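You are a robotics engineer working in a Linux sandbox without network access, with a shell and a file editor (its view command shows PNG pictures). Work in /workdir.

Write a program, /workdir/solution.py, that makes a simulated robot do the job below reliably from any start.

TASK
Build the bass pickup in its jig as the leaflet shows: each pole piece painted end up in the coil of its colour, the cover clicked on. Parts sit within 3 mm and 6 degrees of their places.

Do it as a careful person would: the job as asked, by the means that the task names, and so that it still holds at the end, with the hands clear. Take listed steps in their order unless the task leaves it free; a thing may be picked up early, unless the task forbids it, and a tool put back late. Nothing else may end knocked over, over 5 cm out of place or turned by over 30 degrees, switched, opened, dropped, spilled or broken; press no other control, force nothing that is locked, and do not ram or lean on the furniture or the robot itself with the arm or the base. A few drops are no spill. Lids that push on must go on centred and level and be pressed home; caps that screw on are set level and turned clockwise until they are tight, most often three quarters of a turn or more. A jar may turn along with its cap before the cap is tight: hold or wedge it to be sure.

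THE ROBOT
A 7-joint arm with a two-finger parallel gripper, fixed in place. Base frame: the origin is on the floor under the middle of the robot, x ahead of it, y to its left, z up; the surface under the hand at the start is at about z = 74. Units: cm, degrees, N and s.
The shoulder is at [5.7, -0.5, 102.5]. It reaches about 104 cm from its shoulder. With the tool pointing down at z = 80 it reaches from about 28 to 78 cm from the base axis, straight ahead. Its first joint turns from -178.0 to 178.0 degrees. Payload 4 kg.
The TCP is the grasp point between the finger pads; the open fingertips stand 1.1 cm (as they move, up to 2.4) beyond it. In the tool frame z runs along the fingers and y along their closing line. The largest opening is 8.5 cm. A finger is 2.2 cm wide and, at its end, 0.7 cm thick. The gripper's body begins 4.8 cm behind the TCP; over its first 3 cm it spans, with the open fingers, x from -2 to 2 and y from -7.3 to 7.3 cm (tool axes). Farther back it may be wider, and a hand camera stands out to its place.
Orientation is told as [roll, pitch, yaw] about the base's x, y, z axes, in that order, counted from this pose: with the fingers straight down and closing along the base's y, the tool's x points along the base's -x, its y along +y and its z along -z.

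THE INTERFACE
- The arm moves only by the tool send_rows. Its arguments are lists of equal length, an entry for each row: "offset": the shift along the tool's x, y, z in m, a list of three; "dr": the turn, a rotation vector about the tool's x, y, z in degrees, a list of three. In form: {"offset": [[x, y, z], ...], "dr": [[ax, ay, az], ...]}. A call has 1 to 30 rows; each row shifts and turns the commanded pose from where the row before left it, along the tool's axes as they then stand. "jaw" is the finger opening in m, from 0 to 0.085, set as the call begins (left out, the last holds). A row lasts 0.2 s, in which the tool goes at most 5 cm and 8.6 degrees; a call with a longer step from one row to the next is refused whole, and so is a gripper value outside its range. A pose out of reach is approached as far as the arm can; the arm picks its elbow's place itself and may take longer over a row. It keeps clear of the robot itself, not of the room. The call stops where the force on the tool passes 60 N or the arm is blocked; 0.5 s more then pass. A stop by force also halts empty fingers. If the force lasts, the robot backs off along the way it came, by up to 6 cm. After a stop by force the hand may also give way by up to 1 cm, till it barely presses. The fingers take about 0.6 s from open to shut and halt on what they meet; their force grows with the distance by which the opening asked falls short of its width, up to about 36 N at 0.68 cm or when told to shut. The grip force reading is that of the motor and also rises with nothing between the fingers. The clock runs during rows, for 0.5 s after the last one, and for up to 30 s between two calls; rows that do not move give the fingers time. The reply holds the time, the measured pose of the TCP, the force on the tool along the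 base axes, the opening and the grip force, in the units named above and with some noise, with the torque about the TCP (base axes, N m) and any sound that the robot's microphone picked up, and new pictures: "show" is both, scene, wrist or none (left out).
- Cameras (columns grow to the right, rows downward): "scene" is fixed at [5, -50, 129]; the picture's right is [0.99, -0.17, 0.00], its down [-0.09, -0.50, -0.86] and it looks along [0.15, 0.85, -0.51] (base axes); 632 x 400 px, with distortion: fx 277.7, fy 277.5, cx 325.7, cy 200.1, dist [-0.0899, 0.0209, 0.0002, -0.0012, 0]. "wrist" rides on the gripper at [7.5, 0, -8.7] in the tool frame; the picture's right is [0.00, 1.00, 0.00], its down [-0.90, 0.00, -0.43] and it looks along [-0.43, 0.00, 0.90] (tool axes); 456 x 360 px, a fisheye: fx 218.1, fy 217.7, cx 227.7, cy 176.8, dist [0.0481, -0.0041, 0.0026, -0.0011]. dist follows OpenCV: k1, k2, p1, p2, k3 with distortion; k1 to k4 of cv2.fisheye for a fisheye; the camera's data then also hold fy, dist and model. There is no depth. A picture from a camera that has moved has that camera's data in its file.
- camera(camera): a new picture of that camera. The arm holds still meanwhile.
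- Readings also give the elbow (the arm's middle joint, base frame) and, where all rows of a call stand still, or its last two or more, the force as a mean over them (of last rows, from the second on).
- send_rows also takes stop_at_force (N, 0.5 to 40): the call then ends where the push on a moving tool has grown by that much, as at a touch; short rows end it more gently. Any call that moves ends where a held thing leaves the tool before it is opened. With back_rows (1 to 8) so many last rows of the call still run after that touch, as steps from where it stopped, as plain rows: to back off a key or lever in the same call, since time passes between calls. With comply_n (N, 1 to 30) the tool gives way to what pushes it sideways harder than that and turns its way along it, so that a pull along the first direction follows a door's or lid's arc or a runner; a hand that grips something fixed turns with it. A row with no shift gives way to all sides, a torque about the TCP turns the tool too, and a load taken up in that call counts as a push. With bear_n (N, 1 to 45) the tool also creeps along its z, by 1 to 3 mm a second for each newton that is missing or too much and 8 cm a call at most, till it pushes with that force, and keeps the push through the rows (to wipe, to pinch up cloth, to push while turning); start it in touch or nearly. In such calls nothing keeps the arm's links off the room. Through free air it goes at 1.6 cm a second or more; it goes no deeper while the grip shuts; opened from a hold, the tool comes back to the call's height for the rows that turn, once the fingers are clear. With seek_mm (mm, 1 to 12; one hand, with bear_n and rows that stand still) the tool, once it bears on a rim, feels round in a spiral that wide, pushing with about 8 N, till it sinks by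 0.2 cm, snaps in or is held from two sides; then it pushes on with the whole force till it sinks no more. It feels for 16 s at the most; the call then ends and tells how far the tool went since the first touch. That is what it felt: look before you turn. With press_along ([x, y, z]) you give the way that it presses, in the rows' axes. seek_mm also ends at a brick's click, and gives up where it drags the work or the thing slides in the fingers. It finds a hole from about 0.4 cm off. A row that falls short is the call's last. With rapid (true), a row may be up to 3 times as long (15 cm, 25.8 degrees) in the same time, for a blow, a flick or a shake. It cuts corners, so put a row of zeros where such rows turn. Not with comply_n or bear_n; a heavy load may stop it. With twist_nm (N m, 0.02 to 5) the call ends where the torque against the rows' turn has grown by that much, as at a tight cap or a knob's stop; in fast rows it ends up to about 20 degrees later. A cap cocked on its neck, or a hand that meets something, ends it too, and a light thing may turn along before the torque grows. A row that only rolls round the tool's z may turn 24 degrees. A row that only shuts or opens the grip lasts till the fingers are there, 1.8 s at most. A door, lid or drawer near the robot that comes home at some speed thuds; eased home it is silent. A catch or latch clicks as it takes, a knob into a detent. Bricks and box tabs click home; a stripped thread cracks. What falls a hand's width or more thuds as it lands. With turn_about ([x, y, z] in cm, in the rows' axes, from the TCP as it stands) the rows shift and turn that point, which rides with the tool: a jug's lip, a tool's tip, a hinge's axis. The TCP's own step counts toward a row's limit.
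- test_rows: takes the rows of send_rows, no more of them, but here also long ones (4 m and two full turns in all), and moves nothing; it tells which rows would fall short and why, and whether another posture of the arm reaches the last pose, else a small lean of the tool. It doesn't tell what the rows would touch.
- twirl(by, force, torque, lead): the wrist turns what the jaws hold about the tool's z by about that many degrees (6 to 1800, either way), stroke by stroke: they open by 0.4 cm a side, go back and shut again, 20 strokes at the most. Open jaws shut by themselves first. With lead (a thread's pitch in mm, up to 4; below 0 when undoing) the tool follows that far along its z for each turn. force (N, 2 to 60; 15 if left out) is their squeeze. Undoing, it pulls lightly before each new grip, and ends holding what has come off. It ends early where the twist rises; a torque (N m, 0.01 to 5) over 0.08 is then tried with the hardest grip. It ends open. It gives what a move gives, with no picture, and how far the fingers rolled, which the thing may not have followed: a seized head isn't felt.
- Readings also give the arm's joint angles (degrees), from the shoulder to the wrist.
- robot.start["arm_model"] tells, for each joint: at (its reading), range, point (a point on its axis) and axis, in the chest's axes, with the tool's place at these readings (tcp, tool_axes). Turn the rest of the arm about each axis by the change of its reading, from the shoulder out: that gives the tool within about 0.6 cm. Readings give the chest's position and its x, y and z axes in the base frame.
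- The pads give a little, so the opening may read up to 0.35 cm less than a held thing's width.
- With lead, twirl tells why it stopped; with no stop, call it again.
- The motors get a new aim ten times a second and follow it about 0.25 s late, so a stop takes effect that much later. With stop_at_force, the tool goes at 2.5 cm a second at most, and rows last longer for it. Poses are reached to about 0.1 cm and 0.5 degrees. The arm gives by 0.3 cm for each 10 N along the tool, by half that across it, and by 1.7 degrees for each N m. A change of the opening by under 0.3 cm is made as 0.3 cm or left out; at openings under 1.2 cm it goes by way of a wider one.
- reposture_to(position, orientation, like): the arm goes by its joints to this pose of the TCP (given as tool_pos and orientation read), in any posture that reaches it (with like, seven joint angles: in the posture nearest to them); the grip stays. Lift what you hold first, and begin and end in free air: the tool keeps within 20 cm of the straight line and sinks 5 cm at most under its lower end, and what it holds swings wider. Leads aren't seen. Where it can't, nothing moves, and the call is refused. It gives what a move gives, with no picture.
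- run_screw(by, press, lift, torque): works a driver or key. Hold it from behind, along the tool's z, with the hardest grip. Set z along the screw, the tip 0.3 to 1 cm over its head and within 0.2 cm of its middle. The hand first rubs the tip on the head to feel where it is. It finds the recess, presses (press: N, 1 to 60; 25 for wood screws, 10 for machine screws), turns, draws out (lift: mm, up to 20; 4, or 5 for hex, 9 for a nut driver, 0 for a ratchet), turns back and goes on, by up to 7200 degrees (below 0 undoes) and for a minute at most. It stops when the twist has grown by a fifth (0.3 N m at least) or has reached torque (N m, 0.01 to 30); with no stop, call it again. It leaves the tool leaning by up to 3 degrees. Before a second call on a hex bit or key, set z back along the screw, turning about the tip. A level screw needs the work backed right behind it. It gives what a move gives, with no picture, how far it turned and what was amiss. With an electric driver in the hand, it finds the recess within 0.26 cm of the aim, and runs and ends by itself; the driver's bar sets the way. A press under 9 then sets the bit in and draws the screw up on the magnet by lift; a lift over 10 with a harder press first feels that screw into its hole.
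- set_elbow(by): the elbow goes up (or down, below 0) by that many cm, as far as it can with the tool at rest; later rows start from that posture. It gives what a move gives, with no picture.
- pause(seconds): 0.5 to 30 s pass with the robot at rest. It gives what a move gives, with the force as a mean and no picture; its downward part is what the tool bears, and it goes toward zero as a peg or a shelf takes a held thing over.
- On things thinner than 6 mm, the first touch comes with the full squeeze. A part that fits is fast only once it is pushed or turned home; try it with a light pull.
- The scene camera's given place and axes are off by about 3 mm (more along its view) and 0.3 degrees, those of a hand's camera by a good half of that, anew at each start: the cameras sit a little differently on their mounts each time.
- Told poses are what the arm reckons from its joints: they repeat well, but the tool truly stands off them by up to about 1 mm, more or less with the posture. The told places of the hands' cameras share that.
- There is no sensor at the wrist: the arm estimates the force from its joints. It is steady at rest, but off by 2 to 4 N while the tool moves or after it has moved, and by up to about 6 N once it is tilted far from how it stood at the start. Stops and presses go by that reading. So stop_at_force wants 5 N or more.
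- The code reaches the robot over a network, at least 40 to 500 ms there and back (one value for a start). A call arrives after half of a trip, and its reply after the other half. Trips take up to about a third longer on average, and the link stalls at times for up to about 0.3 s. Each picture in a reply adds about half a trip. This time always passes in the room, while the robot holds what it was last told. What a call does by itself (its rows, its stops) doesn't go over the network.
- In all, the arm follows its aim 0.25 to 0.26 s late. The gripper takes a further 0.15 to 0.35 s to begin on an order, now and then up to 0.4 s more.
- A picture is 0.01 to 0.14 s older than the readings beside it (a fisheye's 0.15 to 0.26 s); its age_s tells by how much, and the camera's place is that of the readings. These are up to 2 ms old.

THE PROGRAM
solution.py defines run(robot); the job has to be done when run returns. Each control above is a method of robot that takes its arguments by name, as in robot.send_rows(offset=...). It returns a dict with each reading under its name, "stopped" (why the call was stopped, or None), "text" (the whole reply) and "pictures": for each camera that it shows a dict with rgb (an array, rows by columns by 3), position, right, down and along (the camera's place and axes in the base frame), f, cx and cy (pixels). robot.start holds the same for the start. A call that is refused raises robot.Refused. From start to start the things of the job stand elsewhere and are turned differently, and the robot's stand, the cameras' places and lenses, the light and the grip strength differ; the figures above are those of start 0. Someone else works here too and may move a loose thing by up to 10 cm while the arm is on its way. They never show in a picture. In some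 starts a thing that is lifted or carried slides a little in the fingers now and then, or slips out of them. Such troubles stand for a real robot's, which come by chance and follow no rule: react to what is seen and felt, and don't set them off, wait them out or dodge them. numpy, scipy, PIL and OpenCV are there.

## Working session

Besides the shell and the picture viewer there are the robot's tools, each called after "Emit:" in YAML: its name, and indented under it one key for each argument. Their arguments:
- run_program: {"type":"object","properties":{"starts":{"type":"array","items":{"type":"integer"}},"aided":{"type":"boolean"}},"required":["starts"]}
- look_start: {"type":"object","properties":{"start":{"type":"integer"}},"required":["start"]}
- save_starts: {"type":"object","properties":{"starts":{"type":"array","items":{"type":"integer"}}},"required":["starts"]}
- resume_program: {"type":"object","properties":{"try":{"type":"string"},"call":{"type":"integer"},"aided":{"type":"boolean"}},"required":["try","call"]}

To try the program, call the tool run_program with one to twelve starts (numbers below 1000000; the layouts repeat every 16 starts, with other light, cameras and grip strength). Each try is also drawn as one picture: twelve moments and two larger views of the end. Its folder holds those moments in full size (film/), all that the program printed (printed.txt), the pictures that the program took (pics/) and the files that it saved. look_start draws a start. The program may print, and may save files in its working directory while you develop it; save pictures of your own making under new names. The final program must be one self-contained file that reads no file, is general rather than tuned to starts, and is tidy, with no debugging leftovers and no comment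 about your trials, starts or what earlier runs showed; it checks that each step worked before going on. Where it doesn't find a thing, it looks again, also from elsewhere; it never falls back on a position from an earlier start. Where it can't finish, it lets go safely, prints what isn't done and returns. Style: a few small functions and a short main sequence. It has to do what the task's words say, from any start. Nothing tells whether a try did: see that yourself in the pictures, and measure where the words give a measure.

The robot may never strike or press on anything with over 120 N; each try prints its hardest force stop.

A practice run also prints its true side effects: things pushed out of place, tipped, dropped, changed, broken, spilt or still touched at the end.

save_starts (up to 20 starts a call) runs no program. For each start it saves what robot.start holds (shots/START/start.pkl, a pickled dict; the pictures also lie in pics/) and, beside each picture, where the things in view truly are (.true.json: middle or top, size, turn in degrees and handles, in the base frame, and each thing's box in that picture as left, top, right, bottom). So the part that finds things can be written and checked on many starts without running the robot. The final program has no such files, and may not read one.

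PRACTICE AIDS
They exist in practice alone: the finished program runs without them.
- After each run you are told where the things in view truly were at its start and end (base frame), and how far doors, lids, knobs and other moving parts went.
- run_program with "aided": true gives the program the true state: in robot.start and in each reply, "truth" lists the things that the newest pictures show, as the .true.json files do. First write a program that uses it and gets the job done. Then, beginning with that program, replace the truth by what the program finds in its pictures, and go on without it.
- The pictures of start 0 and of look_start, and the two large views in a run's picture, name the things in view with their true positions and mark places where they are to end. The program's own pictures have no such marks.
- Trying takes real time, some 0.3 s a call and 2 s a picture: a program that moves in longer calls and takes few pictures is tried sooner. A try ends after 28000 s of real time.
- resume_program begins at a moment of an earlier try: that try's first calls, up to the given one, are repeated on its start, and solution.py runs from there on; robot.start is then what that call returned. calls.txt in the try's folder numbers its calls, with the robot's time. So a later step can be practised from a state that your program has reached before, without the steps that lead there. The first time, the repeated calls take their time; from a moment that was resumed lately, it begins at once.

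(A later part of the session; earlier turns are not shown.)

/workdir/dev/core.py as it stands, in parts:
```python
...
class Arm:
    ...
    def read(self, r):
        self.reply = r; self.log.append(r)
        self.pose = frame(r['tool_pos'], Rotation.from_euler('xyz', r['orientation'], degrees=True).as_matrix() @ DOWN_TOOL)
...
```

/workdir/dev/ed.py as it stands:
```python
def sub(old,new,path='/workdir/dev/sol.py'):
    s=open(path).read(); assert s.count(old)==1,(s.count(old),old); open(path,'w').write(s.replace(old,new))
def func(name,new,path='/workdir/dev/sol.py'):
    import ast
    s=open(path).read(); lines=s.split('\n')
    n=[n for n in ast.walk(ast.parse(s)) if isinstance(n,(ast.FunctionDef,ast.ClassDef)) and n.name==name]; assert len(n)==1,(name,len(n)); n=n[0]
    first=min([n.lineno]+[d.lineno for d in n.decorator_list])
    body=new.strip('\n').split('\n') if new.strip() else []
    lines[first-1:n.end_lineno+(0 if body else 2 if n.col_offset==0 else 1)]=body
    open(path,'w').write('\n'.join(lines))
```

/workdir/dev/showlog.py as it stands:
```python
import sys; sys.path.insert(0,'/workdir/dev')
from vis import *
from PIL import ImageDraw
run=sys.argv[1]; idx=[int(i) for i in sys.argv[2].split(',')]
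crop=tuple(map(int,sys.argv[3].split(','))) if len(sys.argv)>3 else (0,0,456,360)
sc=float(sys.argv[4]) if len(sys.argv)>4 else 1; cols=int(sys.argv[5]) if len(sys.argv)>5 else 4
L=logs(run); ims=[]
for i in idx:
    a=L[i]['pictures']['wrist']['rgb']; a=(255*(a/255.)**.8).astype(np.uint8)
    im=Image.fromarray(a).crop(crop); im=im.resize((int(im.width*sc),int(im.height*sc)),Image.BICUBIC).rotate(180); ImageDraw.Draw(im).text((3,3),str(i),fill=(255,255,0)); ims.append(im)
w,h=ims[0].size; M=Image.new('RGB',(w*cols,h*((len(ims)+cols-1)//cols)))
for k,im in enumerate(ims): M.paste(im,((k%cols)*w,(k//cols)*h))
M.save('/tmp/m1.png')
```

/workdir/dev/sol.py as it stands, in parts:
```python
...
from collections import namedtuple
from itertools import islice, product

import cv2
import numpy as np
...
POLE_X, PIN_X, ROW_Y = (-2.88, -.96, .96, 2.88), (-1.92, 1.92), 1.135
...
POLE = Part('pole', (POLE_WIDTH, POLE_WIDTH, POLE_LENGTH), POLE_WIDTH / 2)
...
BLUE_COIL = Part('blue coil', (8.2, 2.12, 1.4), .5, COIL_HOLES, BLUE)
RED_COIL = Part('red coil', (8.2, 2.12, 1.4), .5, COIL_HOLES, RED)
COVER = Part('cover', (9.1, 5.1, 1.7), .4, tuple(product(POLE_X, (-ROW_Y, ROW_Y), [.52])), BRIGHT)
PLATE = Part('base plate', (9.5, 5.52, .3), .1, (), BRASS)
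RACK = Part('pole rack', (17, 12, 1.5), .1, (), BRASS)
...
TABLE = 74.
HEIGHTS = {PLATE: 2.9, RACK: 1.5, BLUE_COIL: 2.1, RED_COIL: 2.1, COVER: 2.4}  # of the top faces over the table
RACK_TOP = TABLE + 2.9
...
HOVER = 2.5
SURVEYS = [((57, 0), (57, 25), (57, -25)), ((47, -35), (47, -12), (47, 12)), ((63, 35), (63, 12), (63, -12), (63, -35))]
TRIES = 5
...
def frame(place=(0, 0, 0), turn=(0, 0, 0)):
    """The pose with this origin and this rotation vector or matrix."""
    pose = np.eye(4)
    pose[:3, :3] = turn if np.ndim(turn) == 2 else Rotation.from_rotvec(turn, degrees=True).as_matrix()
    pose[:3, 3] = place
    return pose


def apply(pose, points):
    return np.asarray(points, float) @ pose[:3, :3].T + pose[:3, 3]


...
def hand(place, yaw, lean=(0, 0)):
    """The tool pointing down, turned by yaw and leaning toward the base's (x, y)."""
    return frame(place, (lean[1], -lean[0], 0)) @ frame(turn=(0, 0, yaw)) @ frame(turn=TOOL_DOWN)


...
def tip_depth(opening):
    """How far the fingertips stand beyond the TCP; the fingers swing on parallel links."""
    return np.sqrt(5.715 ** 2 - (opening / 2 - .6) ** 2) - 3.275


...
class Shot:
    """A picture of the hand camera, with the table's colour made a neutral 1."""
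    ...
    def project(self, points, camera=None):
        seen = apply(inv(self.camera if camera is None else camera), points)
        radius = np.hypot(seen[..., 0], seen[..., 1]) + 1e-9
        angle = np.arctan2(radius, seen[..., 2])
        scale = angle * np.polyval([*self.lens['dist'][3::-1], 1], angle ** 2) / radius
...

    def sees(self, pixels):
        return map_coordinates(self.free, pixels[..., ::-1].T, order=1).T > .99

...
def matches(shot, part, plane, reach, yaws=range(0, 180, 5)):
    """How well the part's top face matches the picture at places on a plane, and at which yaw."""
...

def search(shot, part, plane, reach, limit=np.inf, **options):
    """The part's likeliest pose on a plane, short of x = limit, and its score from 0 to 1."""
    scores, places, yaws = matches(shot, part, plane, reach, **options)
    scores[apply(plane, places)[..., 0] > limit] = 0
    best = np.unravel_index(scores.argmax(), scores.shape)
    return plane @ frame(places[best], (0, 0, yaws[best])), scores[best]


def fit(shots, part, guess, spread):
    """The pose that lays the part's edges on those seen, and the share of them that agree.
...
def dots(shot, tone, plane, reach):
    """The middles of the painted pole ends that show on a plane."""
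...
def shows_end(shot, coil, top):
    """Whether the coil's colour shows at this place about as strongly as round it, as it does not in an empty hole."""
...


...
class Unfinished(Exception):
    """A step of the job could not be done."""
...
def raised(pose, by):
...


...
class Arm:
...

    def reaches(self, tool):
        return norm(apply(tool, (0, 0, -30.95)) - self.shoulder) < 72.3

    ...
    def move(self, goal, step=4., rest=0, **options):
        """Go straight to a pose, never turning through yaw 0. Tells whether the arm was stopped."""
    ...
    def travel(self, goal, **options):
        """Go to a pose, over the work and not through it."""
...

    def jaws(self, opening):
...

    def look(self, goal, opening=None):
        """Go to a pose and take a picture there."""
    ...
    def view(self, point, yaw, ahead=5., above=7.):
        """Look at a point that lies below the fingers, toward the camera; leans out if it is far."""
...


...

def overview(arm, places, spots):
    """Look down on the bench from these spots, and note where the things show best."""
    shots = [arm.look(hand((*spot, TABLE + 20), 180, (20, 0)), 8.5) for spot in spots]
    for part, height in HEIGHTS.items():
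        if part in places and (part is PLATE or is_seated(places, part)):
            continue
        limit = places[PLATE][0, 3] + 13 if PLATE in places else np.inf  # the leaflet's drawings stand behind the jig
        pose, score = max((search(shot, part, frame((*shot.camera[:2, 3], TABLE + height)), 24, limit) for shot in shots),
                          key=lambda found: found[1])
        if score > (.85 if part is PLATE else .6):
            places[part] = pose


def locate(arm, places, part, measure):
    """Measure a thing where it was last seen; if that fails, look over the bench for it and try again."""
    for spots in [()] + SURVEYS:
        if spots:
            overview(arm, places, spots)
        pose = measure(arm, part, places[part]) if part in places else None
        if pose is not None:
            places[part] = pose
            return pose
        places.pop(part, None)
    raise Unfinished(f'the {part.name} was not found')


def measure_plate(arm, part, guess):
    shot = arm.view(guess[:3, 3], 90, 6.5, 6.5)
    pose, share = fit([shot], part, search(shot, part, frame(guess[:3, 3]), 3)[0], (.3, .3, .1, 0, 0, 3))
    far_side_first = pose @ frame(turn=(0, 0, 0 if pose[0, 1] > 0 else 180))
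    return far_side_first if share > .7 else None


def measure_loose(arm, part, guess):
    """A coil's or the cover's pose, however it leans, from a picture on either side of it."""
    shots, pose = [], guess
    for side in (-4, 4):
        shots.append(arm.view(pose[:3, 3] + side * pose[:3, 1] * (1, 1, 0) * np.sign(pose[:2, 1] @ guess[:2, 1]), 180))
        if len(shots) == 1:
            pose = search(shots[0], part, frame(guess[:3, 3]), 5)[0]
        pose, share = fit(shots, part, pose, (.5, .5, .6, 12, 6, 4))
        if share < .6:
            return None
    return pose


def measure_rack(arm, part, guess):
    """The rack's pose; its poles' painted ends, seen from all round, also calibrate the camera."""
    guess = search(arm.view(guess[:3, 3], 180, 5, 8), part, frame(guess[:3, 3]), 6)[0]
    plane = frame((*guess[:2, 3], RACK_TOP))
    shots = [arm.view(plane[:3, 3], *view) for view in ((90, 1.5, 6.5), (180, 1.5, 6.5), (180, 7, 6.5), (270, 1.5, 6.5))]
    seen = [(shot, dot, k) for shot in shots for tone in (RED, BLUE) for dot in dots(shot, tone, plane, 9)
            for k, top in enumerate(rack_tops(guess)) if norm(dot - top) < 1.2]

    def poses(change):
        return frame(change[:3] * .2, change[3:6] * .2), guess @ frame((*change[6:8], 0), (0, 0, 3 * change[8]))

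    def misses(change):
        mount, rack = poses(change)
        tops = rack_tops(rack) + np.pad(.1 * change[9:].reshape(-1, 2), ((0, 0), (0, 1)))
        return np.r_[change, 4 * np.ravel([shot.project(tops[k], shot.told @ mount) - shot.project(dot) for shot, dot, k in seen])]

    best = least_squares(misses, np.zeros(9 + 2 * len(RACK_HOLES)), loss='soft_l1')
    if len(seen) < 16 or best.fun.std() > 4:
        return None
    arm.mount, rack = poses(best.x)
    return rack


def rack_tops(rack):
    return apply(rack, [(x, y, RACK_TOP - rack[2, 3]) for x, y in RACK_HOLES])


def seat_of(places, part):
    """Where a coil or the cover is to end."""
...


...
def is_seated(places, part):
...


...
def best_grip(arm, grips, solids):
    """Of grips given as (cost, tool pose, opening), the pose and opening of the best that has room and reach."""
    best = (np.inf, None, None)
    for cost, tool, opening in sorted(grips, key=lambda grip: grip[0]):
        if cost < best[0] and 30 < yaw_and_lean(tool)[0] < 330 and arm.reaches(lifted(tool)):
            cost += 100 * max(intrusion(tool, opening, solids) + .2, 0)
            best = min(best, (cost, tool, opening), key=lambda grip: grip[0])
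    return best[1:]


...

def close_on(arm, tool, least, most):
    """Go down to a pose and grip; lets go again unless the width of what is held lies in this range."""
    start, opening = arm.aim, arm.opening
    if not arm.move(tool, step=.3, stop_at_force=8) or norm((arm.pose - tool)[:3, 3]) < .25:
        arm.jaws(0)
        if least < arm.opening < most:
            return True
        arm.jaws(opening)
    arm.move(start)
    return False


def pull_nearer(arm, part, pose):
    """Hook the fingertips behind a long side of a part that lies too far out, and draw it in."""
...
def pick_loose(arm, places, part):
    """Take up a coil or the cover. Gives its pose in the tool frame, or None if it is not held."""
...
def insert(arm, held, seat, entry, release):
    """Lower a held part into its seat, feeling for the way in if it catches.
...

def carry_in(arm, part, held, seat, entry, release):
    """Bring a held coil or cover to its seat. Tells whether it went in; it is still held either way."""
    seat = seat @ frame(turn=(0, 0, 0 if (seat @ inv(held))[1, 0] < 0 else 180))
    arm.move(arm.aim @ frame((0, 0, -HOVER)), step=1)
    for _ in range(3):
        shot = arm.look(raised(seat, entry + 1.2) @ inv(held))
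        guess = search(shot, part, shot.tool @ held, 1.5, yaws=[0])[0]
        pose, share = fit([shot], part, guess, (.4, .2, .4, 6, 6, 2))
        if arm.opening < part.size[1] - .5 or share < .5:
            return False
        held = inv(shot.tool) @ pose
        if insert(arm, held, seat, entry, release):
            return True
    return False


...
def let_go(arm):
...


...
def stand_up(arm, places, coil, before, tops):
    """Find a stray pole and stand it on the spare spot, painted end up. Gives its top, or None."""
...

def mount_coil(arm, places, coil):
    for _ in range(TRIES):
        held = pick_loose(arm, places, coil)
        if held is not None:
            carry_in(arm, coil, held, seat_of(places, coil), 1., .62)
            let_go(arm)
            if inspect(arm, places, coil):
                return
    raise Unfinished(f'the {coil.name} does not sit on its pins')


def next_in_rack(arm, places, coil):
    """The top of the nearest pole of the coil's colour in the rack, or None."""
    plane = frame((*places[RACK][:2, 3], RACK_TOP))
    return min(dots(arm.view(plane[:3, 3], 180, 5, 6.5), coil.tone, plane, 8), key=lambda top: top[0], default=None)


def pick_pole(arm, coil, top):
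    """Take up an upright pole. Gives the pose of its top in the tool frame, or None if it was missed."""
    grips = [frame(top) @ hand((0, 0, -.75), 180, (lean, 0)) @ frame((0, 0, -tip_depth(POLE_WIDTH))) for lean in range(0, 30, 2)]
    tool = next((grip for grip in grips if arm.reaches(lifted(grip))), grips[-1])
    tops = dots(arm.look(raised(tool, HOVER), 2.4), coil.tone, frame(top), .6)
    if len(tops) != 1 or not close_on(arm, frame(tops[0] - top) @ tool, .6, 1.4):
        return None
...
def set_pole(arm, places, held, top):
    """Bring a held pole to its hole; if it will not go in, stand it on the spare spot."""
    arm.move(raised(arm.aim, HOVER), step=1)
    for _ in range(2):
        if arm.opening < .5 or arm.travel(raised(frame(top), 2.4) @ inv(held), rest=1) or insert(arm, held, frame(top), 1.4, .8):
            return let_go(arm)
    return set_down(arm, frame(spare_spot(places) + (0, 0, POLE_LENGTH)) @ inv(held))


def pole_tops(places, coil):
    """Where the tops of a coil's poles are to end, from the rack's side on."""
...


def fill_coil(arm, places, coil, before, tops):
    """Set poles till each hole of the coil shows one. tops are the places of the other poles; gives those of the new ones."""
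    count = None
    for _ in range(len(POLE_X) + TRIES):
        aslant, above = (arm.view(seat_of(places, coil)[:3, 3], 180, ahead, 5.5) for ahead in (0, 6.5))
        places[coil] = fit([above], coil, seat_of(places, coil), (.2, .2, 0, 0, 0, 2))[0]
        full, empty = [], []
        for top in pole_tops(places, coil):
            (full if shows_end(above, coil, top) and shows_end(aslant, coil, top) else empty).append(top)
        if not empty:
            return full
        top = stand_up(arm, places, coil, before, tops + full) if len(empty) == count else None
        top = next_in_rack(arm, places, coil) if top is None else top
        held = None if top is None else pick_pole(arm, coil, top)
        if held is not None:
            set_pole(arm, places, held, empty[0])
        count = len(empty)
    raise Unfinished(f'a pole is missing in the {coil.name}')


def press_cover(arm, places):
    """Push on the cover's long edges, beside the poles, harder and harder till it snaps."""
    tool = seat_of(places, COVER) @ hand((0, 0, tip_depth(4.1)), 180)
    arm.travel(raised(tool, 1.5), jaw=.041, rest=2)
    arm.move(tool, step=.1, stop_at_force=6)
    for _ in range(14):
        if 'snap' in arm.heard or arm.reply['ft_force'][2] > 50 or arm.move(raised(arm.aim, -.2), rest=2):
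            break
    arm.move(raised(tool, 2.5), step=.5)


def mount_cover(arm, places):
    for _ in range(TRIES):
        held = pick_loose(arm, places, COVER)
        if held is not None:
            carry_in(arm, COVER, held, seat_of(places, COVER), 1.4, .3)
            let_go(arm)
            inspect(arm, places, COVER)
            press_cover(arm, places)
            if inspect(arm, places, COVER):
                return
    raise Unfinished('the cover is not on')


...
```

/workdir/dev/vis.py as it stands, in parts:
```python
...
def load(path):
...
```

```bash
cd /workdir/dev; cat > t7.py <<'E'
import sys,pickle,time; sys.path.insert(0,'/workdir/dev')
from sol import *
NAMES={COVER:'pickup cover',BLUE_COIL:'blue pickup coil',RED_COIL:'red pickup coil'}
def cases():
    for s,idx in ((50,[19,32,47]),(51,[19,32,45]),(52,[19,34,47]),(55,[19,32,45])):
        d=f'/workdir/runs/018_start{s}/'; L=pickle.load(open(d+'log.pkl','rb')); white,mount,pl=pickle.load(open(d+'state.pkl','rb'))
        white=np.median([r for r in L if r.get('tag','').endswith('overview')][1]['pictures']['wrist']['rgb'][40:300,60:400],axis=(0,1))
        for n,i in enumerate(idx):
            shots=[Shot(L[k],white,mount) for k in (i,i+1)]
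            for part in (COVER,BLUE_COIL,RED_COIL):
                t=[t for t in L[i+1]['truth'] if t['name']==NAMES[part]]
                if t and all(sh.sees(sh.project(np.array(t[0]['centre'])+[(0,0,.7),(2,2,0),(-2,2,0),(2,-2,0),(-2,-2,0)])).all() for sh in shots): yield s,i,part,shots,t[0]
if __name__=='__main__':
  for s,i,part,shots,t in cases():
    t0=time.time()
    c=np.array(t['centre'])
    res=[search(shots[0],part,frame((c[0]+3,c[1]-3,TABLE+h)),9) for h in np.arange(1.4,6.4,.7)]
    pose,score=max(res,key=lambda r:r[1])
    p1,s1=fit(shots[:1],part,pose,(.5,.5,.6,12,6,4)); p2,s2=fit(shots,part,p1,(.5,.5,.6,12,6,4))
    mid=apply(p2,(0,0,-part.size[2]/2))
    print(s,i,part.name,c,t['yaw'],t['tilt'],'| score %.2f z %.1f'%(score,pose[2,3]),'share %.2f %.2f'%(s1,s2),'err',(mid-c).round(2),'tilt %.0f'%np.degrees(np.arccos(p2[2,2])),'%.1fs'%(time.time()-t0))
E
python3 t7.py
```

```text
50 19 cover [64.6 -7.7 76.2] 180.0 15 | score 0.67 z 76.1 share 0.97 0.94 err [ 0.01 -0.09 -0.04] tilt 15 0.4s
50 32 cover [64.6 -7.7 76.2] -180.0 14 | score 0.56 z 76.1 share 0.92 0.92 err [ 0.   -0.09 -0.09] tilt 14 0.4s
50 32 blue coil [ 71.6 -11.1  76.6] 126.0 16 | score 0.91 z 77.5 share 1.00 0.99 err [-0.06 -0.15 -0.11] tilt 15 0.8s
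50 32 red coil [55.  -8.6 75.1] -140.0 27 | score 0.54 z 76.1 share 0.41 0.32 err [-0.09 -0.19 -0.21] tilt 34 1.0s
50 47 cover [64.6 -7.7 76.2] -180.0 14 | score 0.69 z 76.1 share 0.92 0.91 err [-0.02 -0.06  0.02] tilt 14 0.4s
50 47 red coil [62.  -0.4 77.6] 120.0 11 | score 0.93 z 78.2 share 1.00 1.00 err [-0.01 -0.1   0.02] tilt 11 0.8s
51 19 cover [68.6  4.3 78. ] 85.0 8 | score 0.68 z 78.9 share 0.83 0.86 err [-0.06  0.01  0.08] tilt 8 0.4s
51 19 blue coil [ 66.5 -11.3  75.5] -63.0 0 | score 0.91 z 76.1 share 0.99 0.97 err [0.05 0.11 0.08] tilt 1 0.8s
51 32 cover [68.6  4.5 78. ] 84.0 8 | score 0.46 z 78.9 share 0.43 0.41 err [ 2.12 -0.2  -0.27] tilt 9 0.5s
51 32 blue coil [67.2  1.5 79.5] -80.0 8 | score 0.92 z 80.3 share 1.00 0.81 err [-0.08  0.01  0.05] tilt 11 0.8s
51 45 red coil [53.6  0.8 74.7] 104.0 0 | score 0.93 z 75.4 share 1.00 1.00 err [0.04 0.05 0.04] tilt 1 0.8s
52 19 cover [ 69.5 -16.9  76.9] 88.0 16 | score 0.66 z 78.9 share 0.97 0.94 err [-0.09  0.03  0.15] tilt 16 0.4s
52 19 blue coil [ 54.4 -19.8  75.3] -175.0 12 | score 0.83 z 75.4 share 0.99 0.98 err [0.09 0.07 0.22] tilt 13 0.8s
52 34 blue coil [ 62.  -11.8  77.5] 113.0 10 | score 0.84 z 78.9 share 0.89 0.85 err [-0.09  0.03 -0.01] tilt 10 0.9s
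52 34 red coil [ 58.7 -30.   75.5] 125.0 0 | score 0.94 z 76.1 share 0.96 0.91 err [-0.14 -0.02 -0.04] tilt 1 0.7s
52 47 red coil [ 62.1 -21.2  75.5] 124.0 0 | score 0.96 z 76.1 share 0.99 0.97 err [-0.16  0.02  0.11] tilt 1 0.7s
55 19 cover [ 65.8 -29.2  75.6] -95.0 0 | score 0.79 z 76.8 share 1.00 0.99 err [-0.09  0.02  0.16] tilt 0 0.3s
55 19 blue coil [ 59.5 -32.5  75.5] -86.0 0 | score 0.94 z 76.1 share 1.00 0.99 err [-0.04  0.09  0.14] tilt 0 0.5s
55 32 blue coil [ 60.6 -23.7  76.4] -91.0 14 | score 0.89 z 78.2 share 0.96 0.97 err [-0.09  0.04  0.15] tilt 14 0.6s
55 32 red coil [ 53.5 -31.5  75.5] -94.0 0 | score 0.93 z 76.8 share 0.99 0.99 err [-0.14  0.05  0.05] tilt 0 0.5s
55 45 blue coil [ 60.7 -23.7  76.4] -90.0 13 | score 0.79 z 76.8 share 0.96 0.93 err [-0.08 -0.04  0.03] tilt 13 0.5s
55 45 red coil [ 57.2 -21.3  77. ] -59.0 76 | score 0.75 z 76.1 share 0.41 0.26 err [-0.54  0.17 -0.65] tilt 31 0.7s
```

```bash
cd /workdir/dev; python3 showlog.py 018_start55 45,46 120,20,400,200 3 2; ls ../runs/018_start55/film ../runs/016_start38/film; python3 -c "
import json;print(json.load(open('/workdir/shots/7/pics/000_scene.true.json')))" | cut -c1-1500
```

```text
../runs/016_start38/film:
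00_0s.png
01_23s.png
02_40s.png
03_63s.png
04_79s.png
05_98s.png
06_118s.png
07_144s.png
08_169s.png
09_212s.png
10_249s.png
11_288s.png

../runs/018_start55/film:
00_0s.png
01_12s.png
02_20s.png
03_37s.png
04_48s.png
05_62s.png
06_68s.png
07_80s.png
08_91s.png
09_103s.png
10_109s.png
11_117s.png
{'time_s': 0.0, 'things': [{'name': 'red pickup coil', 'centre': [53.5, -31.5, 75.5], 'size': [8.2, 2.1, 1.4], 'yaw': -94.0, 'tilt': 0, 'foot_top_z': [74.8, 76.2], 'box': [489, 307, 517, 343]}, {'name': 'blue pickup coil', 'centre': [59.5, -32.5, 75.5], 'size': [8.2, 2.1, 1.4], 'yaw': -86.0, 'tilt': 0, 'foot_top_z': [74.8, 76.2], 'box': [510, 306, 541, 342]}, {'name': 'pickup cover', 'centre': [67.0, -32.0, 75.6], 'size': [9.1, 5.1, 1.7], 'yaw': -95.0, 'tilt': 0, 'foot_top_z': [74.8, 76.5], 'box': [527, 295, 570, 336]}, {'name': 'pickup base plate', 'centre': [61.0, -12.0, 77.2], 'size': [9.6, 5.6, 1.3], 'yaw': -90.0, 'tilt': 0, 'foot_top_z': [76.6, 77.9], 'box': [472, 240, 506, 271]}, {'name': 'pickup jig', 'centre': [61.0, -12.0, 75.6], 'size': [16.0, 11.0, 3.3], 'yaw': -90.0, 'tilt': 0, 'foot_top_z': [74.0, 77.3], 'box': [456, 231, 520, 286]}, {'name': 'pole rack', 'centre': [61.0, 9.0, 74.7], 'size': [17.0, 12.0, 1.5], 'yaw': -90.0, 'tilt': 0, 'foot_top_z': [74.0, 75.5], 'box': [427, 192, 480, 231]}, {'name': 'coil board', 'centre': [61.0, -32.0, 74.4], 'size': [15.0, 22.0, 0.8], 'yaw': -90.0, 'tilt': 0, 'foot_top_z': [74.0, 74.8], 'box': [472, 287, 583, 364]}]}
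```

View /tmp/m1.png

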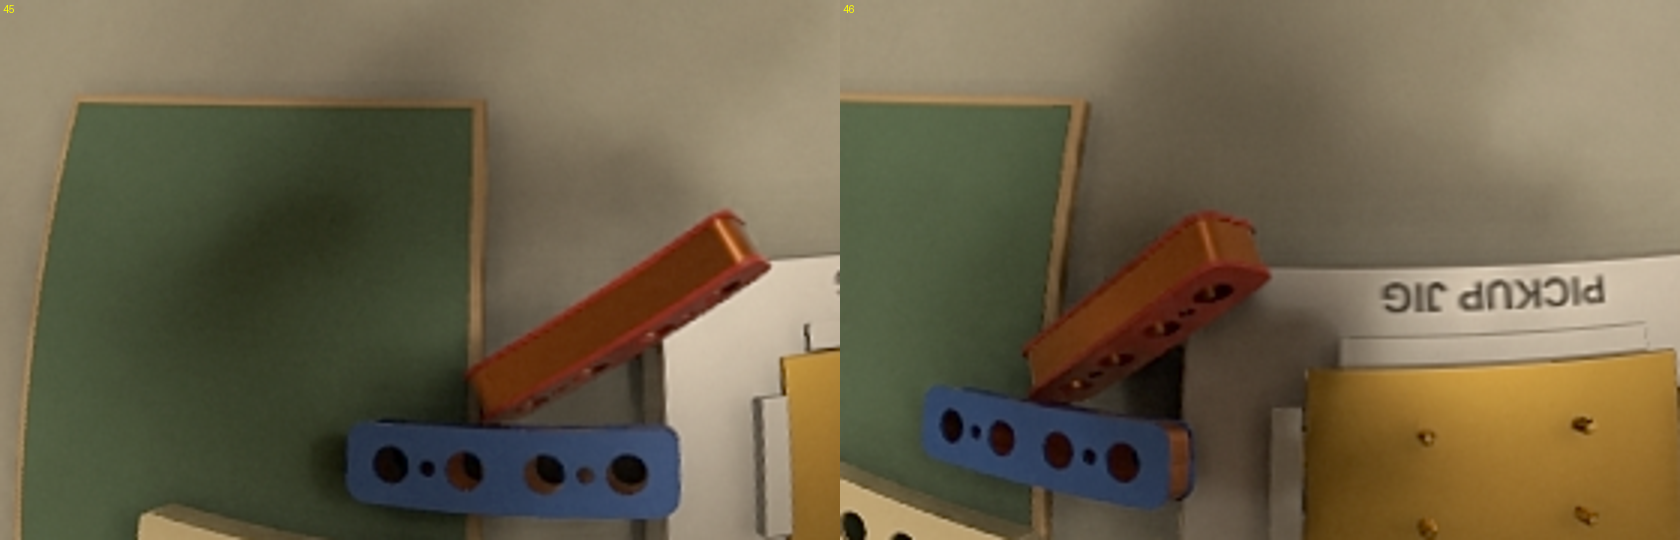

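```bash
cd /workdir/dev; python3 - <<'E'
from ed import *
func('search','''
def search(shot, part, plane, reach, limit=np.inf, **options):
    """The part's likeliest pose on a plane, short of x = limit, and its score from 0 to 1."""
    scores, places, yaws = matches(shot, part, plane, reach, **options)
    scores[apply(plane, places)[..., 0] > limit] = 0
    best = np.unravel_index(scores.argmax(), scores.shape)
    return plane @ frame(places[best], (0, 0, yaws[best])), scores[best]
''')
func('overview','''
def overview(arm, places, spots):
    """Look down on the bench from these spots, and note where the things show best."""
    shots = [arm.look(hand((*spot, TABLE + 20), 180, (20, 0)), 8.5) for spot in spots]
    for part, height in HEIGHTS.items():
        if part in places and (part is PLATE or is_seated(places, part)):
            continue
        found = [search(shot, part, frame((*shot.camera[:2, 3], TABLE + height)), 24, far_end(places)) for shot in shots]
        pose, score = max(found, key=itemgetter(1))
        if score > (.85 if part is PLATE else .5):
            places[part] = pose
''')
sub("pose = measure(arm, part, places[part]) if part in places else None","pose = measure(arm, places, part) if part in places else None")
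func('measure_plate','''
def measure_plate(arm, places, part):
    shot = arm.view(places[part][:3, 3], 90, 6.5, 6.5)
    pose, share = fit([shot], part, search(shot, part, frame(places[part][:3, 3]), 3)[0], (.3, .3, .1, 0, 0, 3))
    far_side_first = pose @ frame(turn=(0, 0, 0 if pose[0, 1] > 0 else 180))
    return far_side_first if share > .7 else None
''')
func('measure_loose','''
def measure_loose(arm, places, part):
    """A coil's or the cover's pose, however it leans, from above and from either side of it."""
    spot, spread = places[part][:2, 3], (.5, .5, .6, 12, 6, 4)
    shot = arm.view(np.r_[spot, TABLE + 3], 180, 6.5, 10)
    guesses = [search(shot, part, frame((*spot, TABLE + height)), 10, far_end(places)) for height in np.arange(1.4, 6.4, .7)]
    pose, share = max((fit([shot], part, guess, spread) for guess, _ in guesses), key=itemgetter(1))
    if share > .5:
        shots = [arm.view(pose[:3, 3] + side * pose[:3, 1] * (1, 1, 0), 180) for side in (-4, 4)]
        pose, share = fit(shots, part, pose, spread)
    return pose if share > .72 else None
''')
sub('''def measure_rack(arm, part, guess):
    """The rack's pose; its poles' painted ends, seen from all round, also calibrate the camera."""
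    guess = search(arm.view(guess[:3, 3], 180, 5, 8), part, frame(guess[:3, 3]), 6)[0]
''','''def measure_rack(arm, places, part):
    """The rack's pose; its poles' painted ends, seen from all round, also calibrate the camera."""
    guess = search(arm.view(places[part][:3, 3], 180, 5, 8), part, frame(places[part][:3, 3]), 6)[0]
''')
sub('''def rack_tops(rack):''','''def far_end(places):
    """The x beyond which the leaflet stands, whose drawings look like the parts."""
    return places[PLATE][0, 3] + 13 if PLATE in places else np.inf


def rack_tops(rack):''')
sub("from itertools import islice, product\n","from itertools import islice, product\nfrom operator import itemgetter\n")
sub("for cost, tool, opening in sorted(grips, key=lambda grip: grip[0]):","for cost, tool, opening in sorted(grips, key=itemgetter(0)):")
sub("best = min(best, (cost, tool, opening), key=lambda grip: grip[0])","best = min(best, (cost, tool, opening), key=itemgetter(0))")
func('close_on','''
def close_on(arm, tool, least, most):
    """Go down to a pose and grip; lets go again unless the width of what is held lies in this range."""
    start, opening = arm.aim, arm.opening
    arm.move(tool, step=.3, stop_at_force=8)
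    if norm((arm.pose - tool)[:3, 3]) < .3:
        arm.jaws(0)
        if least < arm.opening < most:
            return True
        arm.jaws(opening)
    arm.move(start)
    return False
''')
func('carry_in','''
def carry_in(arm, places, part, held, entry, release):
    """Bring a held coil or cover to its seat and let go. Tells whether it is then seen to sit there."""
    seat = seat_of(places, part)
    seat = seat @ frame(turn=(0, 0, 0 if (seat @ inv(held))[1, 0] < 0 else 180))
    arm.move(arm.aim @ frame((0, 0, -HOVER)), step=1)
    for _ in range(3):
        shot = arm.look(raised(seat, entry + 1.2) @ inv(held)) if arm.holds(part) else None
        if not arm.holds(part):
            break
        pose, share = fit([shot], part, search(shot, part, shot.tool @ held, 1.5, yaws=[0])[0], (.4, .2, .4, 6, 6, 2))
        if share > .5:
            held = inv(shot.tool) @ pose
        if insert(arm, held, seat, entry, release):
            break
    places[part] = arm.pose @ held
    let_go(arm)
    return inspect(arm, places, part)
''')
func('inspect','''
def inspect(arm, places, part):
    """Whether a coil or the cover is seen to sit in its seat."""
    seat = seat_of(places, part)
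    shot = arm.view(seat[:3, 3], 90, 5.5, 5.5)
    pose, share = fit([shot], part, search(shot, part, seat, 1.5)[0], (.3, .3, .5, 3, 5, 3))
    if share > .6:
        places[part] = pose
    return share > .6 and is_seated(places, part)
''')
sub('''    def reaches(self, tool):''','''    def holds(self, part):
        return self.opening > part.size[1] - .45

    def reaches(self, tool):''')
sub("if arm.opening < .5 or arm.travel(","if not arm.holds(POLE) or arm.travel(")
func('mount_coil','''
def mount_coil(arm, places, coil):
    for _ in range(TRIES):
        held = pick_loose(arm, places, coil)
        if held is not None and carry_in(arm, places, coil, held, 1., .62):
            return
    raise Unfinished(f'the {coil.name} does not sit on its pins')
''')
func('next_in_rack','''
def next_in_rack(arm, places, coil):
    """The top of the nearest pole of the coil's colour in the rack, or None."""
    for spots in ((), SURVEYS[0]):
        if spots:
            overview(arm, places, spots)
        plane = frame((*places[RACK][:2, 3], RACK_TOP))
        tops = dots(arm.view(plane[:3, 3], 180, 5, 6.5), coil.tone, plane, 8)
        if tops:
            return min(tops, key=itemgetter(0))
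    return None
''')
func('fill_coil','''
def filled_holes(arm, places, coil):
    """The tops of the poles that show in a coil, and those of the poles that it lacks."""
    aslant, above = (arm.view(seat_of(places, coil)[:3, 3], 180, ahead, 5.5) for ahead in (0, 6.5))
    places[coil] = fit([above], coil, seat_of(places, coil), (.2, .2, 0, 0, 0, 2))[0]
    full, empty = [], []
    for top in pole_tops(places, coil):
        (full if shows_end(above, coil, top) and shows_end(aslant, coil, top) else empty).append(top)
    return full, empty


def fill_coil(arm, places, coil, before, tops):
    """Set poles till each hole of the coil shows one. tops are those of the other poles; gives the new ones."""
    (full, empty), astray = filled_holes(arm, places, coil), False
    for _ in range(len(POLE_X) + TRIES):
        top = stand_up(arm, places, coil, before, tops + full) if astray else None
        top = next_in_rack(arm, places, coil) if top is None else top
        held = None if top is None else pick_pole(arm, coil, top)
        astray = top is None
        if held is not None:
            set_pole(arm, places, held, empty[0])
            count = len(full)
            full, empty = filled_holes(arm, places, coil)
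            astray = len(full) <= count
        if not empty:
            return full
    raise Unfinished(f'a pole is missing in the {coil.name}')
''')
func('press_cover','''
def press_cover(arm, places):
    """Push on the cover's long edges, beside the poles, harder and harder. Tells whether it snapped."""
    tool, arm.heard = seat_of(places, COVER) @ hand((0, 0, tip_depth(4.1)), 180), ''
    arm.travel(raised(tool, 1.5), jaw=.041, rest=2)
    arm.move(tool, step=.1, stop_at_force=6)
    for _ in range(14):
        if 'snap' in arm.heard or arm.reply['ft_force'][2] > 50 or arm.move(raised(arm.aim, -.2), rest=2):
            break
    arm.move(raised(tool, 2.5), step=.5)
    return 'snap' in arm.heard
''')
func('mount_cover','''
def mount_cover(arm, places):
    for _ in range(TRIES):
        held = pick_loose(arm, places, COVER)
        if held is not None and carry_in(arm, places, COVER, held, 1.4, .3):
            if not (press_cover(arm, places) or press_cover(arm, places)):
                print('The cover was pressed home, but no click was heard.')
            if inspect(arm, places, COVER) or 'snap' in arm.heard:
                return
    raise Unfinished('the cover is not on')
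''')
E
grep -n "press\|snap" ../runs/014_start33/trace.txt | cut -c1-200; grep -h -A1 "inspect" ../runs/014_start3*/trace.txt | grep -B1 "inspect .*->" | grep fit | cut -c1-100;  grep -h -B1 "inspect .*->" ../runs/014_start3*/trace.txt ../runs/017*/trace.txt| grep fit
```

```text
274:189 press_cover<mount_cover  [65.98, -1.87, 83.32] [0.1, 0.0, 90.1] F [-0.2, 0.5, 0.3] w 8.51 t 343.2
275:190 press_cover<mount_cover  [65.92, -1.86, 82.33] [0.1, 0.0, 90.1] F [1.1, -1.0, 1.5] w 4.16 t 345.0
276:191 press_cover<mount_cover  [65.95, -1.81, 80.91] [0.1, 0.0, 90.1] F [0.6, -1.3, 0.8] w 4.16 t 348.8
277:192 press_cover<mount_cover  [65.96, -1.82, 80.78] [0.1, 0.0, 90.1] F [1.0, -1.1, 3.0] w 4.16 t 350.0
278:193 press_cover<mount_cover  [65.98, -1.81, 80.77] [0.1, 0.0, 90.1] F [0.5, -1.1, 5.1] w 4.16 t 351.2
279:194 press_cover<mount_cover  [66.03, -1.81, 80.77] [0.1, 0.0, 90.1] F [0.0, -1.2, 7.9] w 4.16 t 352.4
280:195 press_cover<mount_cover  [66.04, -1.84, 80.76] [0.0, -0.1, 90.1] F [0.2, -0.7, 10.7] w 4.16 t 353.6
281:196 press_cover<mount_cover  [66.06, -1.83, 80.75] [0.0, 0.0, 90.1] F [-1.0, -1.4, 13.7] w 4.2 t 354.8
282:197 press_cover<mount_cover  [66.06, -1.83, 80.7] [0.1, 0.1, 90.1] F [-4.2, -1.6, 15.8] w 3.8 t 356.5 heard: snap
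283:198 press_cover<mount_cover  [65.96, -1.86, 81.54] [0.2, 0.0, 90.1] F [0.7, -0.8, -1.8] w 4.12 t 357.8 stopped in row 5: the held thing left the tool; the commanded pose is now the measured one
284:    press_cover  -> None
    fit blue coil -> (72.01 -7.01 78.35 yaw -90.2 tilt 0.3) 1.00
    fit red coil -> (69.74 -7.03 78.33 yaw -90.5 tilt 1.2) 0.98
    fit blue coil -> (72.07 -7.01 78.38 yaw -90.2 tilt 2.6) 1.00
    fit blue coil -> (67.11 -1.81 78.35 yaw -89.3 tilt 0.5) 0.99
    fit red coil -> (64.72 -1.76 78.33 yaw -89.3 tilt 2.4) 0.98
    fit blue coil -> (67.10 -1.84 78.38 yaw -89.8 tilt 3.5) 1.00
    fit blue coil -> (67.11 -1.83 78.38 yaw -89.8 tilt 3.9) 0.91
    fit blue coil -> (67.09 -1.82 78.38 yaw -89.8 tilt 4.5) 0.83
    fit blue coil -> (67.11 -1.79 78.38 yaw -89.7 tilt 4.6) 0.71
    fit red coil -> (64.79 -1.78 78.33 yaw -89.3 tilt 2.0) 0.98
    fit red coil -> (64.79 -1.76 78.31 yaw -89.7 tilt 1.7) 0.92
    fit red coil -> (64.77 -1.82 78.32 yaw -89.7 tilt 3.3) 0.79
    fit red coil -> (64.85 -1.82 78.31 yaw -89.3 tilt 3.2) 0.72
    fit cover -> (65.86 -1.80 78.81 yaw -89.8 tilt 1.6) 0.80
    fit cover -> (66.00 -1.80 78.62 yaw -89.6 tilt 0.7) 0.77
    fit blue coil -> (67.20 3.05 78.37 yaw -90.1 tilt 1.9) 0.99
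    fit red coil -> (65.01 3.09 78.40 yaw -90.3 tilt 2.5) 0.97
    fit blue coil -> (67.25 3.08 78.42 yaw -90.1 tilt 3.8) 0.99
    fit blue coil -> (67.23 3.04 78.41 yaw -90.4 tilt 3.0) 0.93
    fit blue coil -> (67.23 3.05 78.39 yaw -90.4 tilt 3.5) 0.81
    fit blue coil -> (67.26 3.05 78.35 yaw -90.3 tilt 4.3) 0.69
    fit red coil -> (64.92 3.09 78.34 yaw -90.6 tilt 1.5) 0.94
    fit red coil -> (64.93 2.99 78.33 yaw -91.3 tilt 0.9) 0.90
    fit red coil -> (64.94 3.00 78.39 yaw -91.2 tilt 0.3) 0.81
    fit red coil -> (64.99 3.04 78.40 yaw -90.3 tilt 2.3) 0.76
    fit blue coil -> (67.31 8.06 78.31 yaw -89.9 tilt 0.8) 1.00
    fit red coil -> (64.99 8.11 78.33 yaw -89.4 tilt 1.3) 1.00
    fit blue coil -> (67.26 8.02 78.41 yaw -89.9 tilt 2.7) 0.99
    fit blue coil -> (67.24 8.08 78.36 yaw -89.6 tilt 1.2) 0.93
    fit blue coil -> (67.23 8.10 78.38 yaw -89.6 tilt 3.2) 0.85
    fit blue coil -> (67.27 8.12 78.36 yaw -89.5 tilt 3.8) 0.76
    fit blue coil -> (67.34 8.09 78.42 yaw -89.4 tilt 3.8) 0.77
    fit red coil -> (64.95 8.07 78.35 yaw -89.2 tilt 2.4) 0.99
    fit red coil -> (64.94 8.09 78.30 yaw -90.4 tilt 2.7) 0.92
    fit red coil -> (64.99 8.12 78.36 yaw -89.7 tilt 1.6) 0.85
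    fit red coil -> (64.98 8.12 78.30 yaw -89.6 tilt 1.9) 0.75
    fit cover -> (66.17 8.14 78.74 yaw -89.5 tilt 1.9) 0.79
    fit cover -> (66.13 8.11 78.61 yaw -89.6 tilt 1.8) 0.82
    fit blue coil -> (67.03 -7.13 78.39 yaw -90.9 tilt 0.1) 1.00
    fit red coil -> (64.51 -8.14 78.54 yaw -91.3 tilt 4.2) 1.00
    fit red coil -> (64.70 -6.39 78.58 yaw -90.5 tilt 3.7) 0.99
    fit red coil -> (64.77 -6.99 78.30 yaw -90.0 tilt 2.0) 1.00
    fit blue coil -> (67.14 -7.08 78.40 yaw -89.8 tilt 3.1) 1.00
    fit blue coil -> (67.16 -7.09 78.37 yaw -90.5 tilt 3.2) 0.93
    fit blue coil -> (67.19 -7.10 78.43 yaw -90.7 tilt 4.2) 0.79
    fit blue coil -> (67.20 -7.12 78.40 yaw -90.6 tilt 3.6) 0.70
    fit red coil -> (64.88 -7.10 78.32 yaw -89.8 tilt 2.3) 0.99
    fit red coil -> (64.92 -7.13 78.36 yaw -90.3 tilt 2.4) 0.93
    fit red coil -> (64.92 -7.10 78.34 yaw -90.4 tilt 1.6) 0.85
    fit red coil -> (64.91 -7.09 78.38 yaw -90.1 tilt 2.4) 0.76
    fit cover -> (65.85 -7.06 78.79 yaw -90.8 tilt 1.0) 0.77
    fit cover -> (65.94 -7.11 78.57 yaw -90.9 tilt 1.0) 0.78
    fit blue coil -> (72.14 2.92 78.29 yaw -89.9 tilt 0.9) 1.00
    fit red coil -> (69.88 2.93 78.32 yaw -89.9 tilt 2.4) 0.98
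    fit blue coil -> (72.24 2.96 78.31 yaw -90.0 tilt 3.8) 1.00
    fit blue coil -> (72.21 2.96 78.31 yaw -89.7 tilt 1.9) 0.94
    fit blue coil -> (72.23 2.96 78.31 yaw -89.9 tilt 2.8) 0.83
    fit blue coil -> (72.19 2.97 78.33 yaw -89.7 tilt 3.4) 0.73
    fit red coil -> (69.93 2.94 78.28 yaw -89.8 tilt 2.1) 0.96
    fit red coil -> (69.91 2.94 78.29 yaw -89.5 tilt 1.4) 0.91
    fit red coil -> (69.89 2.96 78.30 yaw -89.3 tilt 2.0) 0.83
    fit red coil -> (69.89 2.96 78.28 yaw -88.9 tilt 2.6) 0.76
    fit cover -> (70.95 2.97 78.75 yaw -89.5 tilt 0.8) 0.66
    fit cover -> (70.99 2.97 78.49 yaw -89.3 tilt 1.8) 0.65
    fit blue coil -> (72.01 -7.01 78.35 yaw -90.2 tilt 0.3) 1.00
    fit red coil -> (69.74 -7.03 78.33 yaw -90.5 tilt 1.2) 0.98
    fit blue coil -> (72.07 -7.01 78.38 yaw -90.2 tilt 2.6) 1.00
    fit blue coil -> (67.11 -1.81 78.35 yaw -89.3 tilt 0.5) 0.99
    fit red coil -> (64.72 -1.76 78.33 yaw -89.3 tilt 2.4) 0.98
    fit blue coil -> (67.10 -1.84 78.38 yaw -89.8 tilt 3.5) 1.00
    fit blue coil -> (67.11 -1.83 78.38 yaw -89.8 tilt 3.9) 0.91
    fit blue coil -> (67.09 -1.82 78.38 yaw -89.8 tilt 4.5) 0.83
    fit blue coil -> (67.11 -1.79 78.38 yaw -89.7 tilt 4.6) 0.71
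    fit red coil -> (64.79 -1.78 78.33 yaw -89.3 tilt 2.0) 0.98
    fit red coil -> (64.79 -1.76 78.31 yaw -89.7 tilt 1.7) 0.92
    fit red coil -> (64.77 -1.82 78.32 yaw -89.7 tilt 3.3) 0.79
    fit red coil -> (64.85 -1.82 78.31 yaw -89.3 tilt 3.2) 0.72
    fit cover -> (65.86 -1.80 78.81 yaw -89.8 tilt 1.6) 0.80
    fit cover -> (66.00 -1.80 78.62 yaw -89.6 tilt 0.7) 0.77
    fit blue coil -> (67.20 3.05 78.37 yaw -90.1 tilt 1.9) 0.99
    fit red coil -> (65.01 3.09 78.40 yaw -90.3 tilt 2.5) 0.97
    fit blue coil -> (67.25 3.08 78.42 yaw -90.1 tilt 3.8) 0.99
    fit blue coil -> (67.23 3.04 78.41 yaw -90.4 tilt 3.0) 0.93
    fit blue coil -> (67.23 3.05 78.39 yaw -90.4 tilt 3.5) 0.81
    fit blue coil -> (67.26 3.05 78.35 yaw -90.3 tilt 4.3) 0.69
    fit red coil -> (64.92 3.09 78.34 yaw -90.6 tilt 1.5) 0.94
    fit red coil -> (64.93 2.99 78.33 yaw -91.3 tilt 0.9) 0.90
    fit red coil -> (64.94 3.00 78.39 yaw -91.2 tilt 0.3) 0.81
    fit red coil -> (64.99 3.04 78.40 yaw -90.3 tilt 2.3) 0.76
    fit blue coil -> (67.31 8.06 78.31 yaw -89.9 tilt 0.8) 1.00
    fit red coil -> (64.99 8.11 78.33 yaw -89.4 tilt 1.3) 1.00
    fit blue coil -> (67.26 8.02 78.41 yaw -89.9 tilt 2.7) 0.99
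    fit blue coil -> (67.24 8.08 78.36 yaw -89.6 tilt 1.2) 0.93
    fit blue coil -> (67.23 8.10 78.38 yaw -89.6 tilt 3.2) 0.85
    fit blue coil -> (67.27 8.12 78.36 yaw -89.5 tilt 3.8) 0.76
    fit blue coil -> (67.34 8.09 78.42 yaw -89.4 tilt 3.8) 0.77
    fit red coil -> (64.95 8.07 78.35 yaw -89.2 tilt 2.4) 0.99
    fit red coil -> (64.94 8.09 78.30 yaw -90.4 tilt 2.7) 0.92
    fit red coil -> (64.99 8.12 78.36 yaw -89.7 tilt 1.6) 0.85
    fit red coil -> (64.98 8.12 78.30 yaw -89.6 tilt 1.9) 0.75
    fit cover -> (66.17 8.14 78.74 yaw -89.5 tilt 1.9) 0.79
    fit cover -> (66.13 8.11 78.61 yaw -89.6 tilt 1.8) 0.82
    fit blue coil -> (67.03 -7.13 78.39 yaw -90.9 tilt 0.1) 1.00
    fit red coil -> (64.51 -8.14 78.54 yaw -91.3 tilt 4.2) 1.00
    fit red coil -> (64.70 -6.39 78.58 yaw -90.5 tilt 3.7) 0.99
    fit red coil -> (64.77 -6.99 78.30 yaw -90.0 tilt 2.0) 1.00
    fit blue coil -> (67.14 -7.08 78.40 yaw -89.8 tilt 3.1) 1.00
    fit blue coil -> (67.16 -7.09 78.37 yaw -90.5 tilt 3.2) 0.93
    fit blue coil -> (67.19 -7.10 78.43 yaw -90.7 tilt 4.2) 0.79
    fit blue coil -> (67.20 -7.12 78.40 yaw -90.6 tilt 3.6) 0.70
    fit red coil -> (64.88 -7.10 78.32 yaw -89.8 tilt 2.3) 0.99
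    fit red coil -> (64.92 -7.13 78.36 yaw -90.3 tilt 2.4) 0.93
    fit red coil -> (64.92 -7.10 78.34 yaw -90.4 tilt 1.6) 0.85
    fit red coil -> (64.91 -7.09 78.38 yaw -90.1 tilt 2.4) 0.76
    fit cover -> (65.85 -7.06 78.79 yaw -90.8 tilt 1.0) 0.77
    fit cover -> (65.94 -7.11 78.57 yaw -90.9 tilt 1.0) 0.78
    fit blue coil -> (72.14 2.92 78.29 yaw -89.9 tilt 0.9) 1.00
    fit red coil -> (69.88 2.93 78.32 yaw -89.9 tilt 2.4) 0.98
    fit blue coil -> (72.24 2.96 78.31 yaw -90.0 tilt 3.8) 1.00
    fit blue coil -> (72.21 2.96 78.31 yaw -89.7 tilt 1.9) 0.94
    fit blue coil -> (72.23 2.96 78.31 yaw -89.9 tilt 2.8) 0.83
    fit blue coil -> (72.19 2.97 78.33 yaw -89.7 tilt 3.4) 0.73
    fit red coil -> (69.93 2.94 78.28 yaw -89.8 tilt 2.1) 0.96
    fit red coil -> (69.91 2.94 78.29 yaw -89.5 tilt 1.4) 0.91
    fit red coil -> (69.89 2.96 78.30 yaw -89.3 tilt 2.0) 0.83
    fit red coil -> (69.89 2.96 78.28 yaw -88.9 tilt 2.6) 0.76
    fit cover -> (70.95 2.97 78.75 yaw -89.5 tilt 0.8) 0.66
    fit cover -> (70.99 2.97 78.49 yaw -89.3 tilt 1.8) 0.65
    fit blue coil -> (72.22 -6.86 78.29 yaw -89.3 tilt 1.4) 0.96
    fit red coil -> (69.92 -6.96 78.24 yaw -89.1 tilt 1.8) 0.98
    fit blue coil -> (67.14 -1.99 78.31 yaw -90.1 tilt 0.5) 1.00
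    fit red coil -> (64.79 -2.03 78.34 yaw -90.4 tilt 1.8) 0.98
```

```bash
cd /workdir/dev; python3 - <<'E'
from ed import *
sub("return pose if share > .72 else None","return pose if share > .6 else None")
sub('''    if share > .6:
        places[part] = pose
    return share > .6 and is_seated(places, part)''','''    if share > .5:
        places[part] = pose
    return share > .5 and is_seated(places, part)''')
sub('''    places[part] = arm.pose @ held
    let_go(arm)
    return inspect(arm, places, part)''','''    places[part], kept = arm.pose @ held, arm.holds(part)
    let_go(arm)
    return kept and inspect(arm, places, part)''')
E
cat > judge.py <<'E'
import sys,pickle,glob,numpy as np
for d in sorted(glob.glob(f'/workdir/runs/{sys.argv[1]}_*'),key=lambda d:int(d.split('start')[1])):
    try: L=pickle.load(open(d+'/log.pkl','rb'))
    except Exception as e: print(d,e); continue
    T=[r['truth'] for r in L if r.get('truth') and r.get('pictures')]
    msg=[]
    if T:
        jig=[np.array(t['centre']) for tt in T for t in tt if t['name']=='pickup base plate'][-1]
        last=T[-1]; n=0
        for t in last:
            c=np.array(t['centre'])-jig*(1,1,0)
            if 'pole piece' in t['name']:
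                side=1 if 'blue' in t['name'] else -1
                e=min(np.linalg.norm(c-(side*1.135,y,77.95)) for y in (-2.88,-.96,.96,2.88))
                if e<.25 and t['tilt']<5: n+=1
                else: msg.append(f"{t['name'][:4]}P {t['centre']} t{t['tilt']}")
            for k,goal in (('blue pickup coil',(1.135,0,77.6)),('red pickup coil',(-1.135,0,77.6)),('pickup cover',(0,0,77.75))):
                if t['name']==k:
                    if np.linalg.norm(c-goal)<.2 and t['tilt']<4: n+=1
                    else: msg.append(f"{k} {t['centre']} t{t['tilt']}")
    slips=[(i,r['tag'].split('<')[-1][:9],L[i-1].get('width')) for i,r in enumerate(L) if r.get('stopped') and ('left the tool' in r['stopped'] or 'inject' in r['stopped']) and not r['tag'].startswith('press')]
    snap=[(i,max(x.get('ft_force',[0,0,0])[2] for x in L[max(i-3,0):i+1])) for i,r in enumerate(L) if 'snap' in str(r.get('heard',''))]
    tr=open(d+'/trace.txt').read()
    print(d.split('/')[-1],'OK' if T and n==11 and snap else 'FAIL' if T else '?',n if T else '','t=%d'%L[-1]['time'],'calls',len(L),'slips',slips,'snap',snap,'seeks',sum('since the first touch' in r.get('text','') for r in L),'miss',tr.count('close_on  -> False'),'ins-',tr.count('insert  -> False'),'oor',tr.count('out of reach'),*msg,[l for l in open(d+'/printed.txt') if 'Not fin' in l or 'Error' in l])
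E
python3 judge.py 014; cd ..; ./mk ""
```

```text
014_start32 FAIL 2 t=129 calls 63 slips [(41, 'mount_coi', 2.09), (54, 'set_pole', 0.96)] snap [] seeks 0 miss 0 ins- 0 oor 0 red P [68.1, 20.1, 75.8] t0 red P [68.1, 8.1, 75.8] t0 red P [74.1, 16.1, 75.8] t0 red P [74.1, 12.1, 75.8] t0 blueP [68.1, 16.1, 75.8] t0 blueP [70.0, 2.4, 74.5] t90 blueP [74.1, 20.1, 75.8] t0 blueP [74.1, 8.1, 75.8] t0 pickup cover [75.5, -23.1, 75.6] t0 ['Not finished: pole\n']
014_start33 OK 11 t=361 calls 202 slips [] snap [(197, 15.8)] seeks 2 miss 0 ins- 0 oor 0 []
014_start34 FAIL 9 t=320 calls 170 slips [(161, 'set_pole', 0.96)] snap [] seeks 0 miss 0 ins- 0 oor 0 red P [67.3, 12.3, 74.5] t90 pickup cover [66.0, -9.3, 75.5] t16 ['Not finished: pole\n']
014_start35 OK 11 t=408 calls 204 slips [] snap [(200, 13.5)] seeks 2 miss 0 ins- 0 oor 0 []
014_start36 OK 11 t=561 calls 244 slips [] snap [(239, 14.6)] seeks 4 miss 0 ins- 1 oor 0 []
014_start37 OK 11 t=354 calls 204 slips [] snap [(200, 16.3)] seeks 1 miss 0 ins- 1 oor 0 []
```

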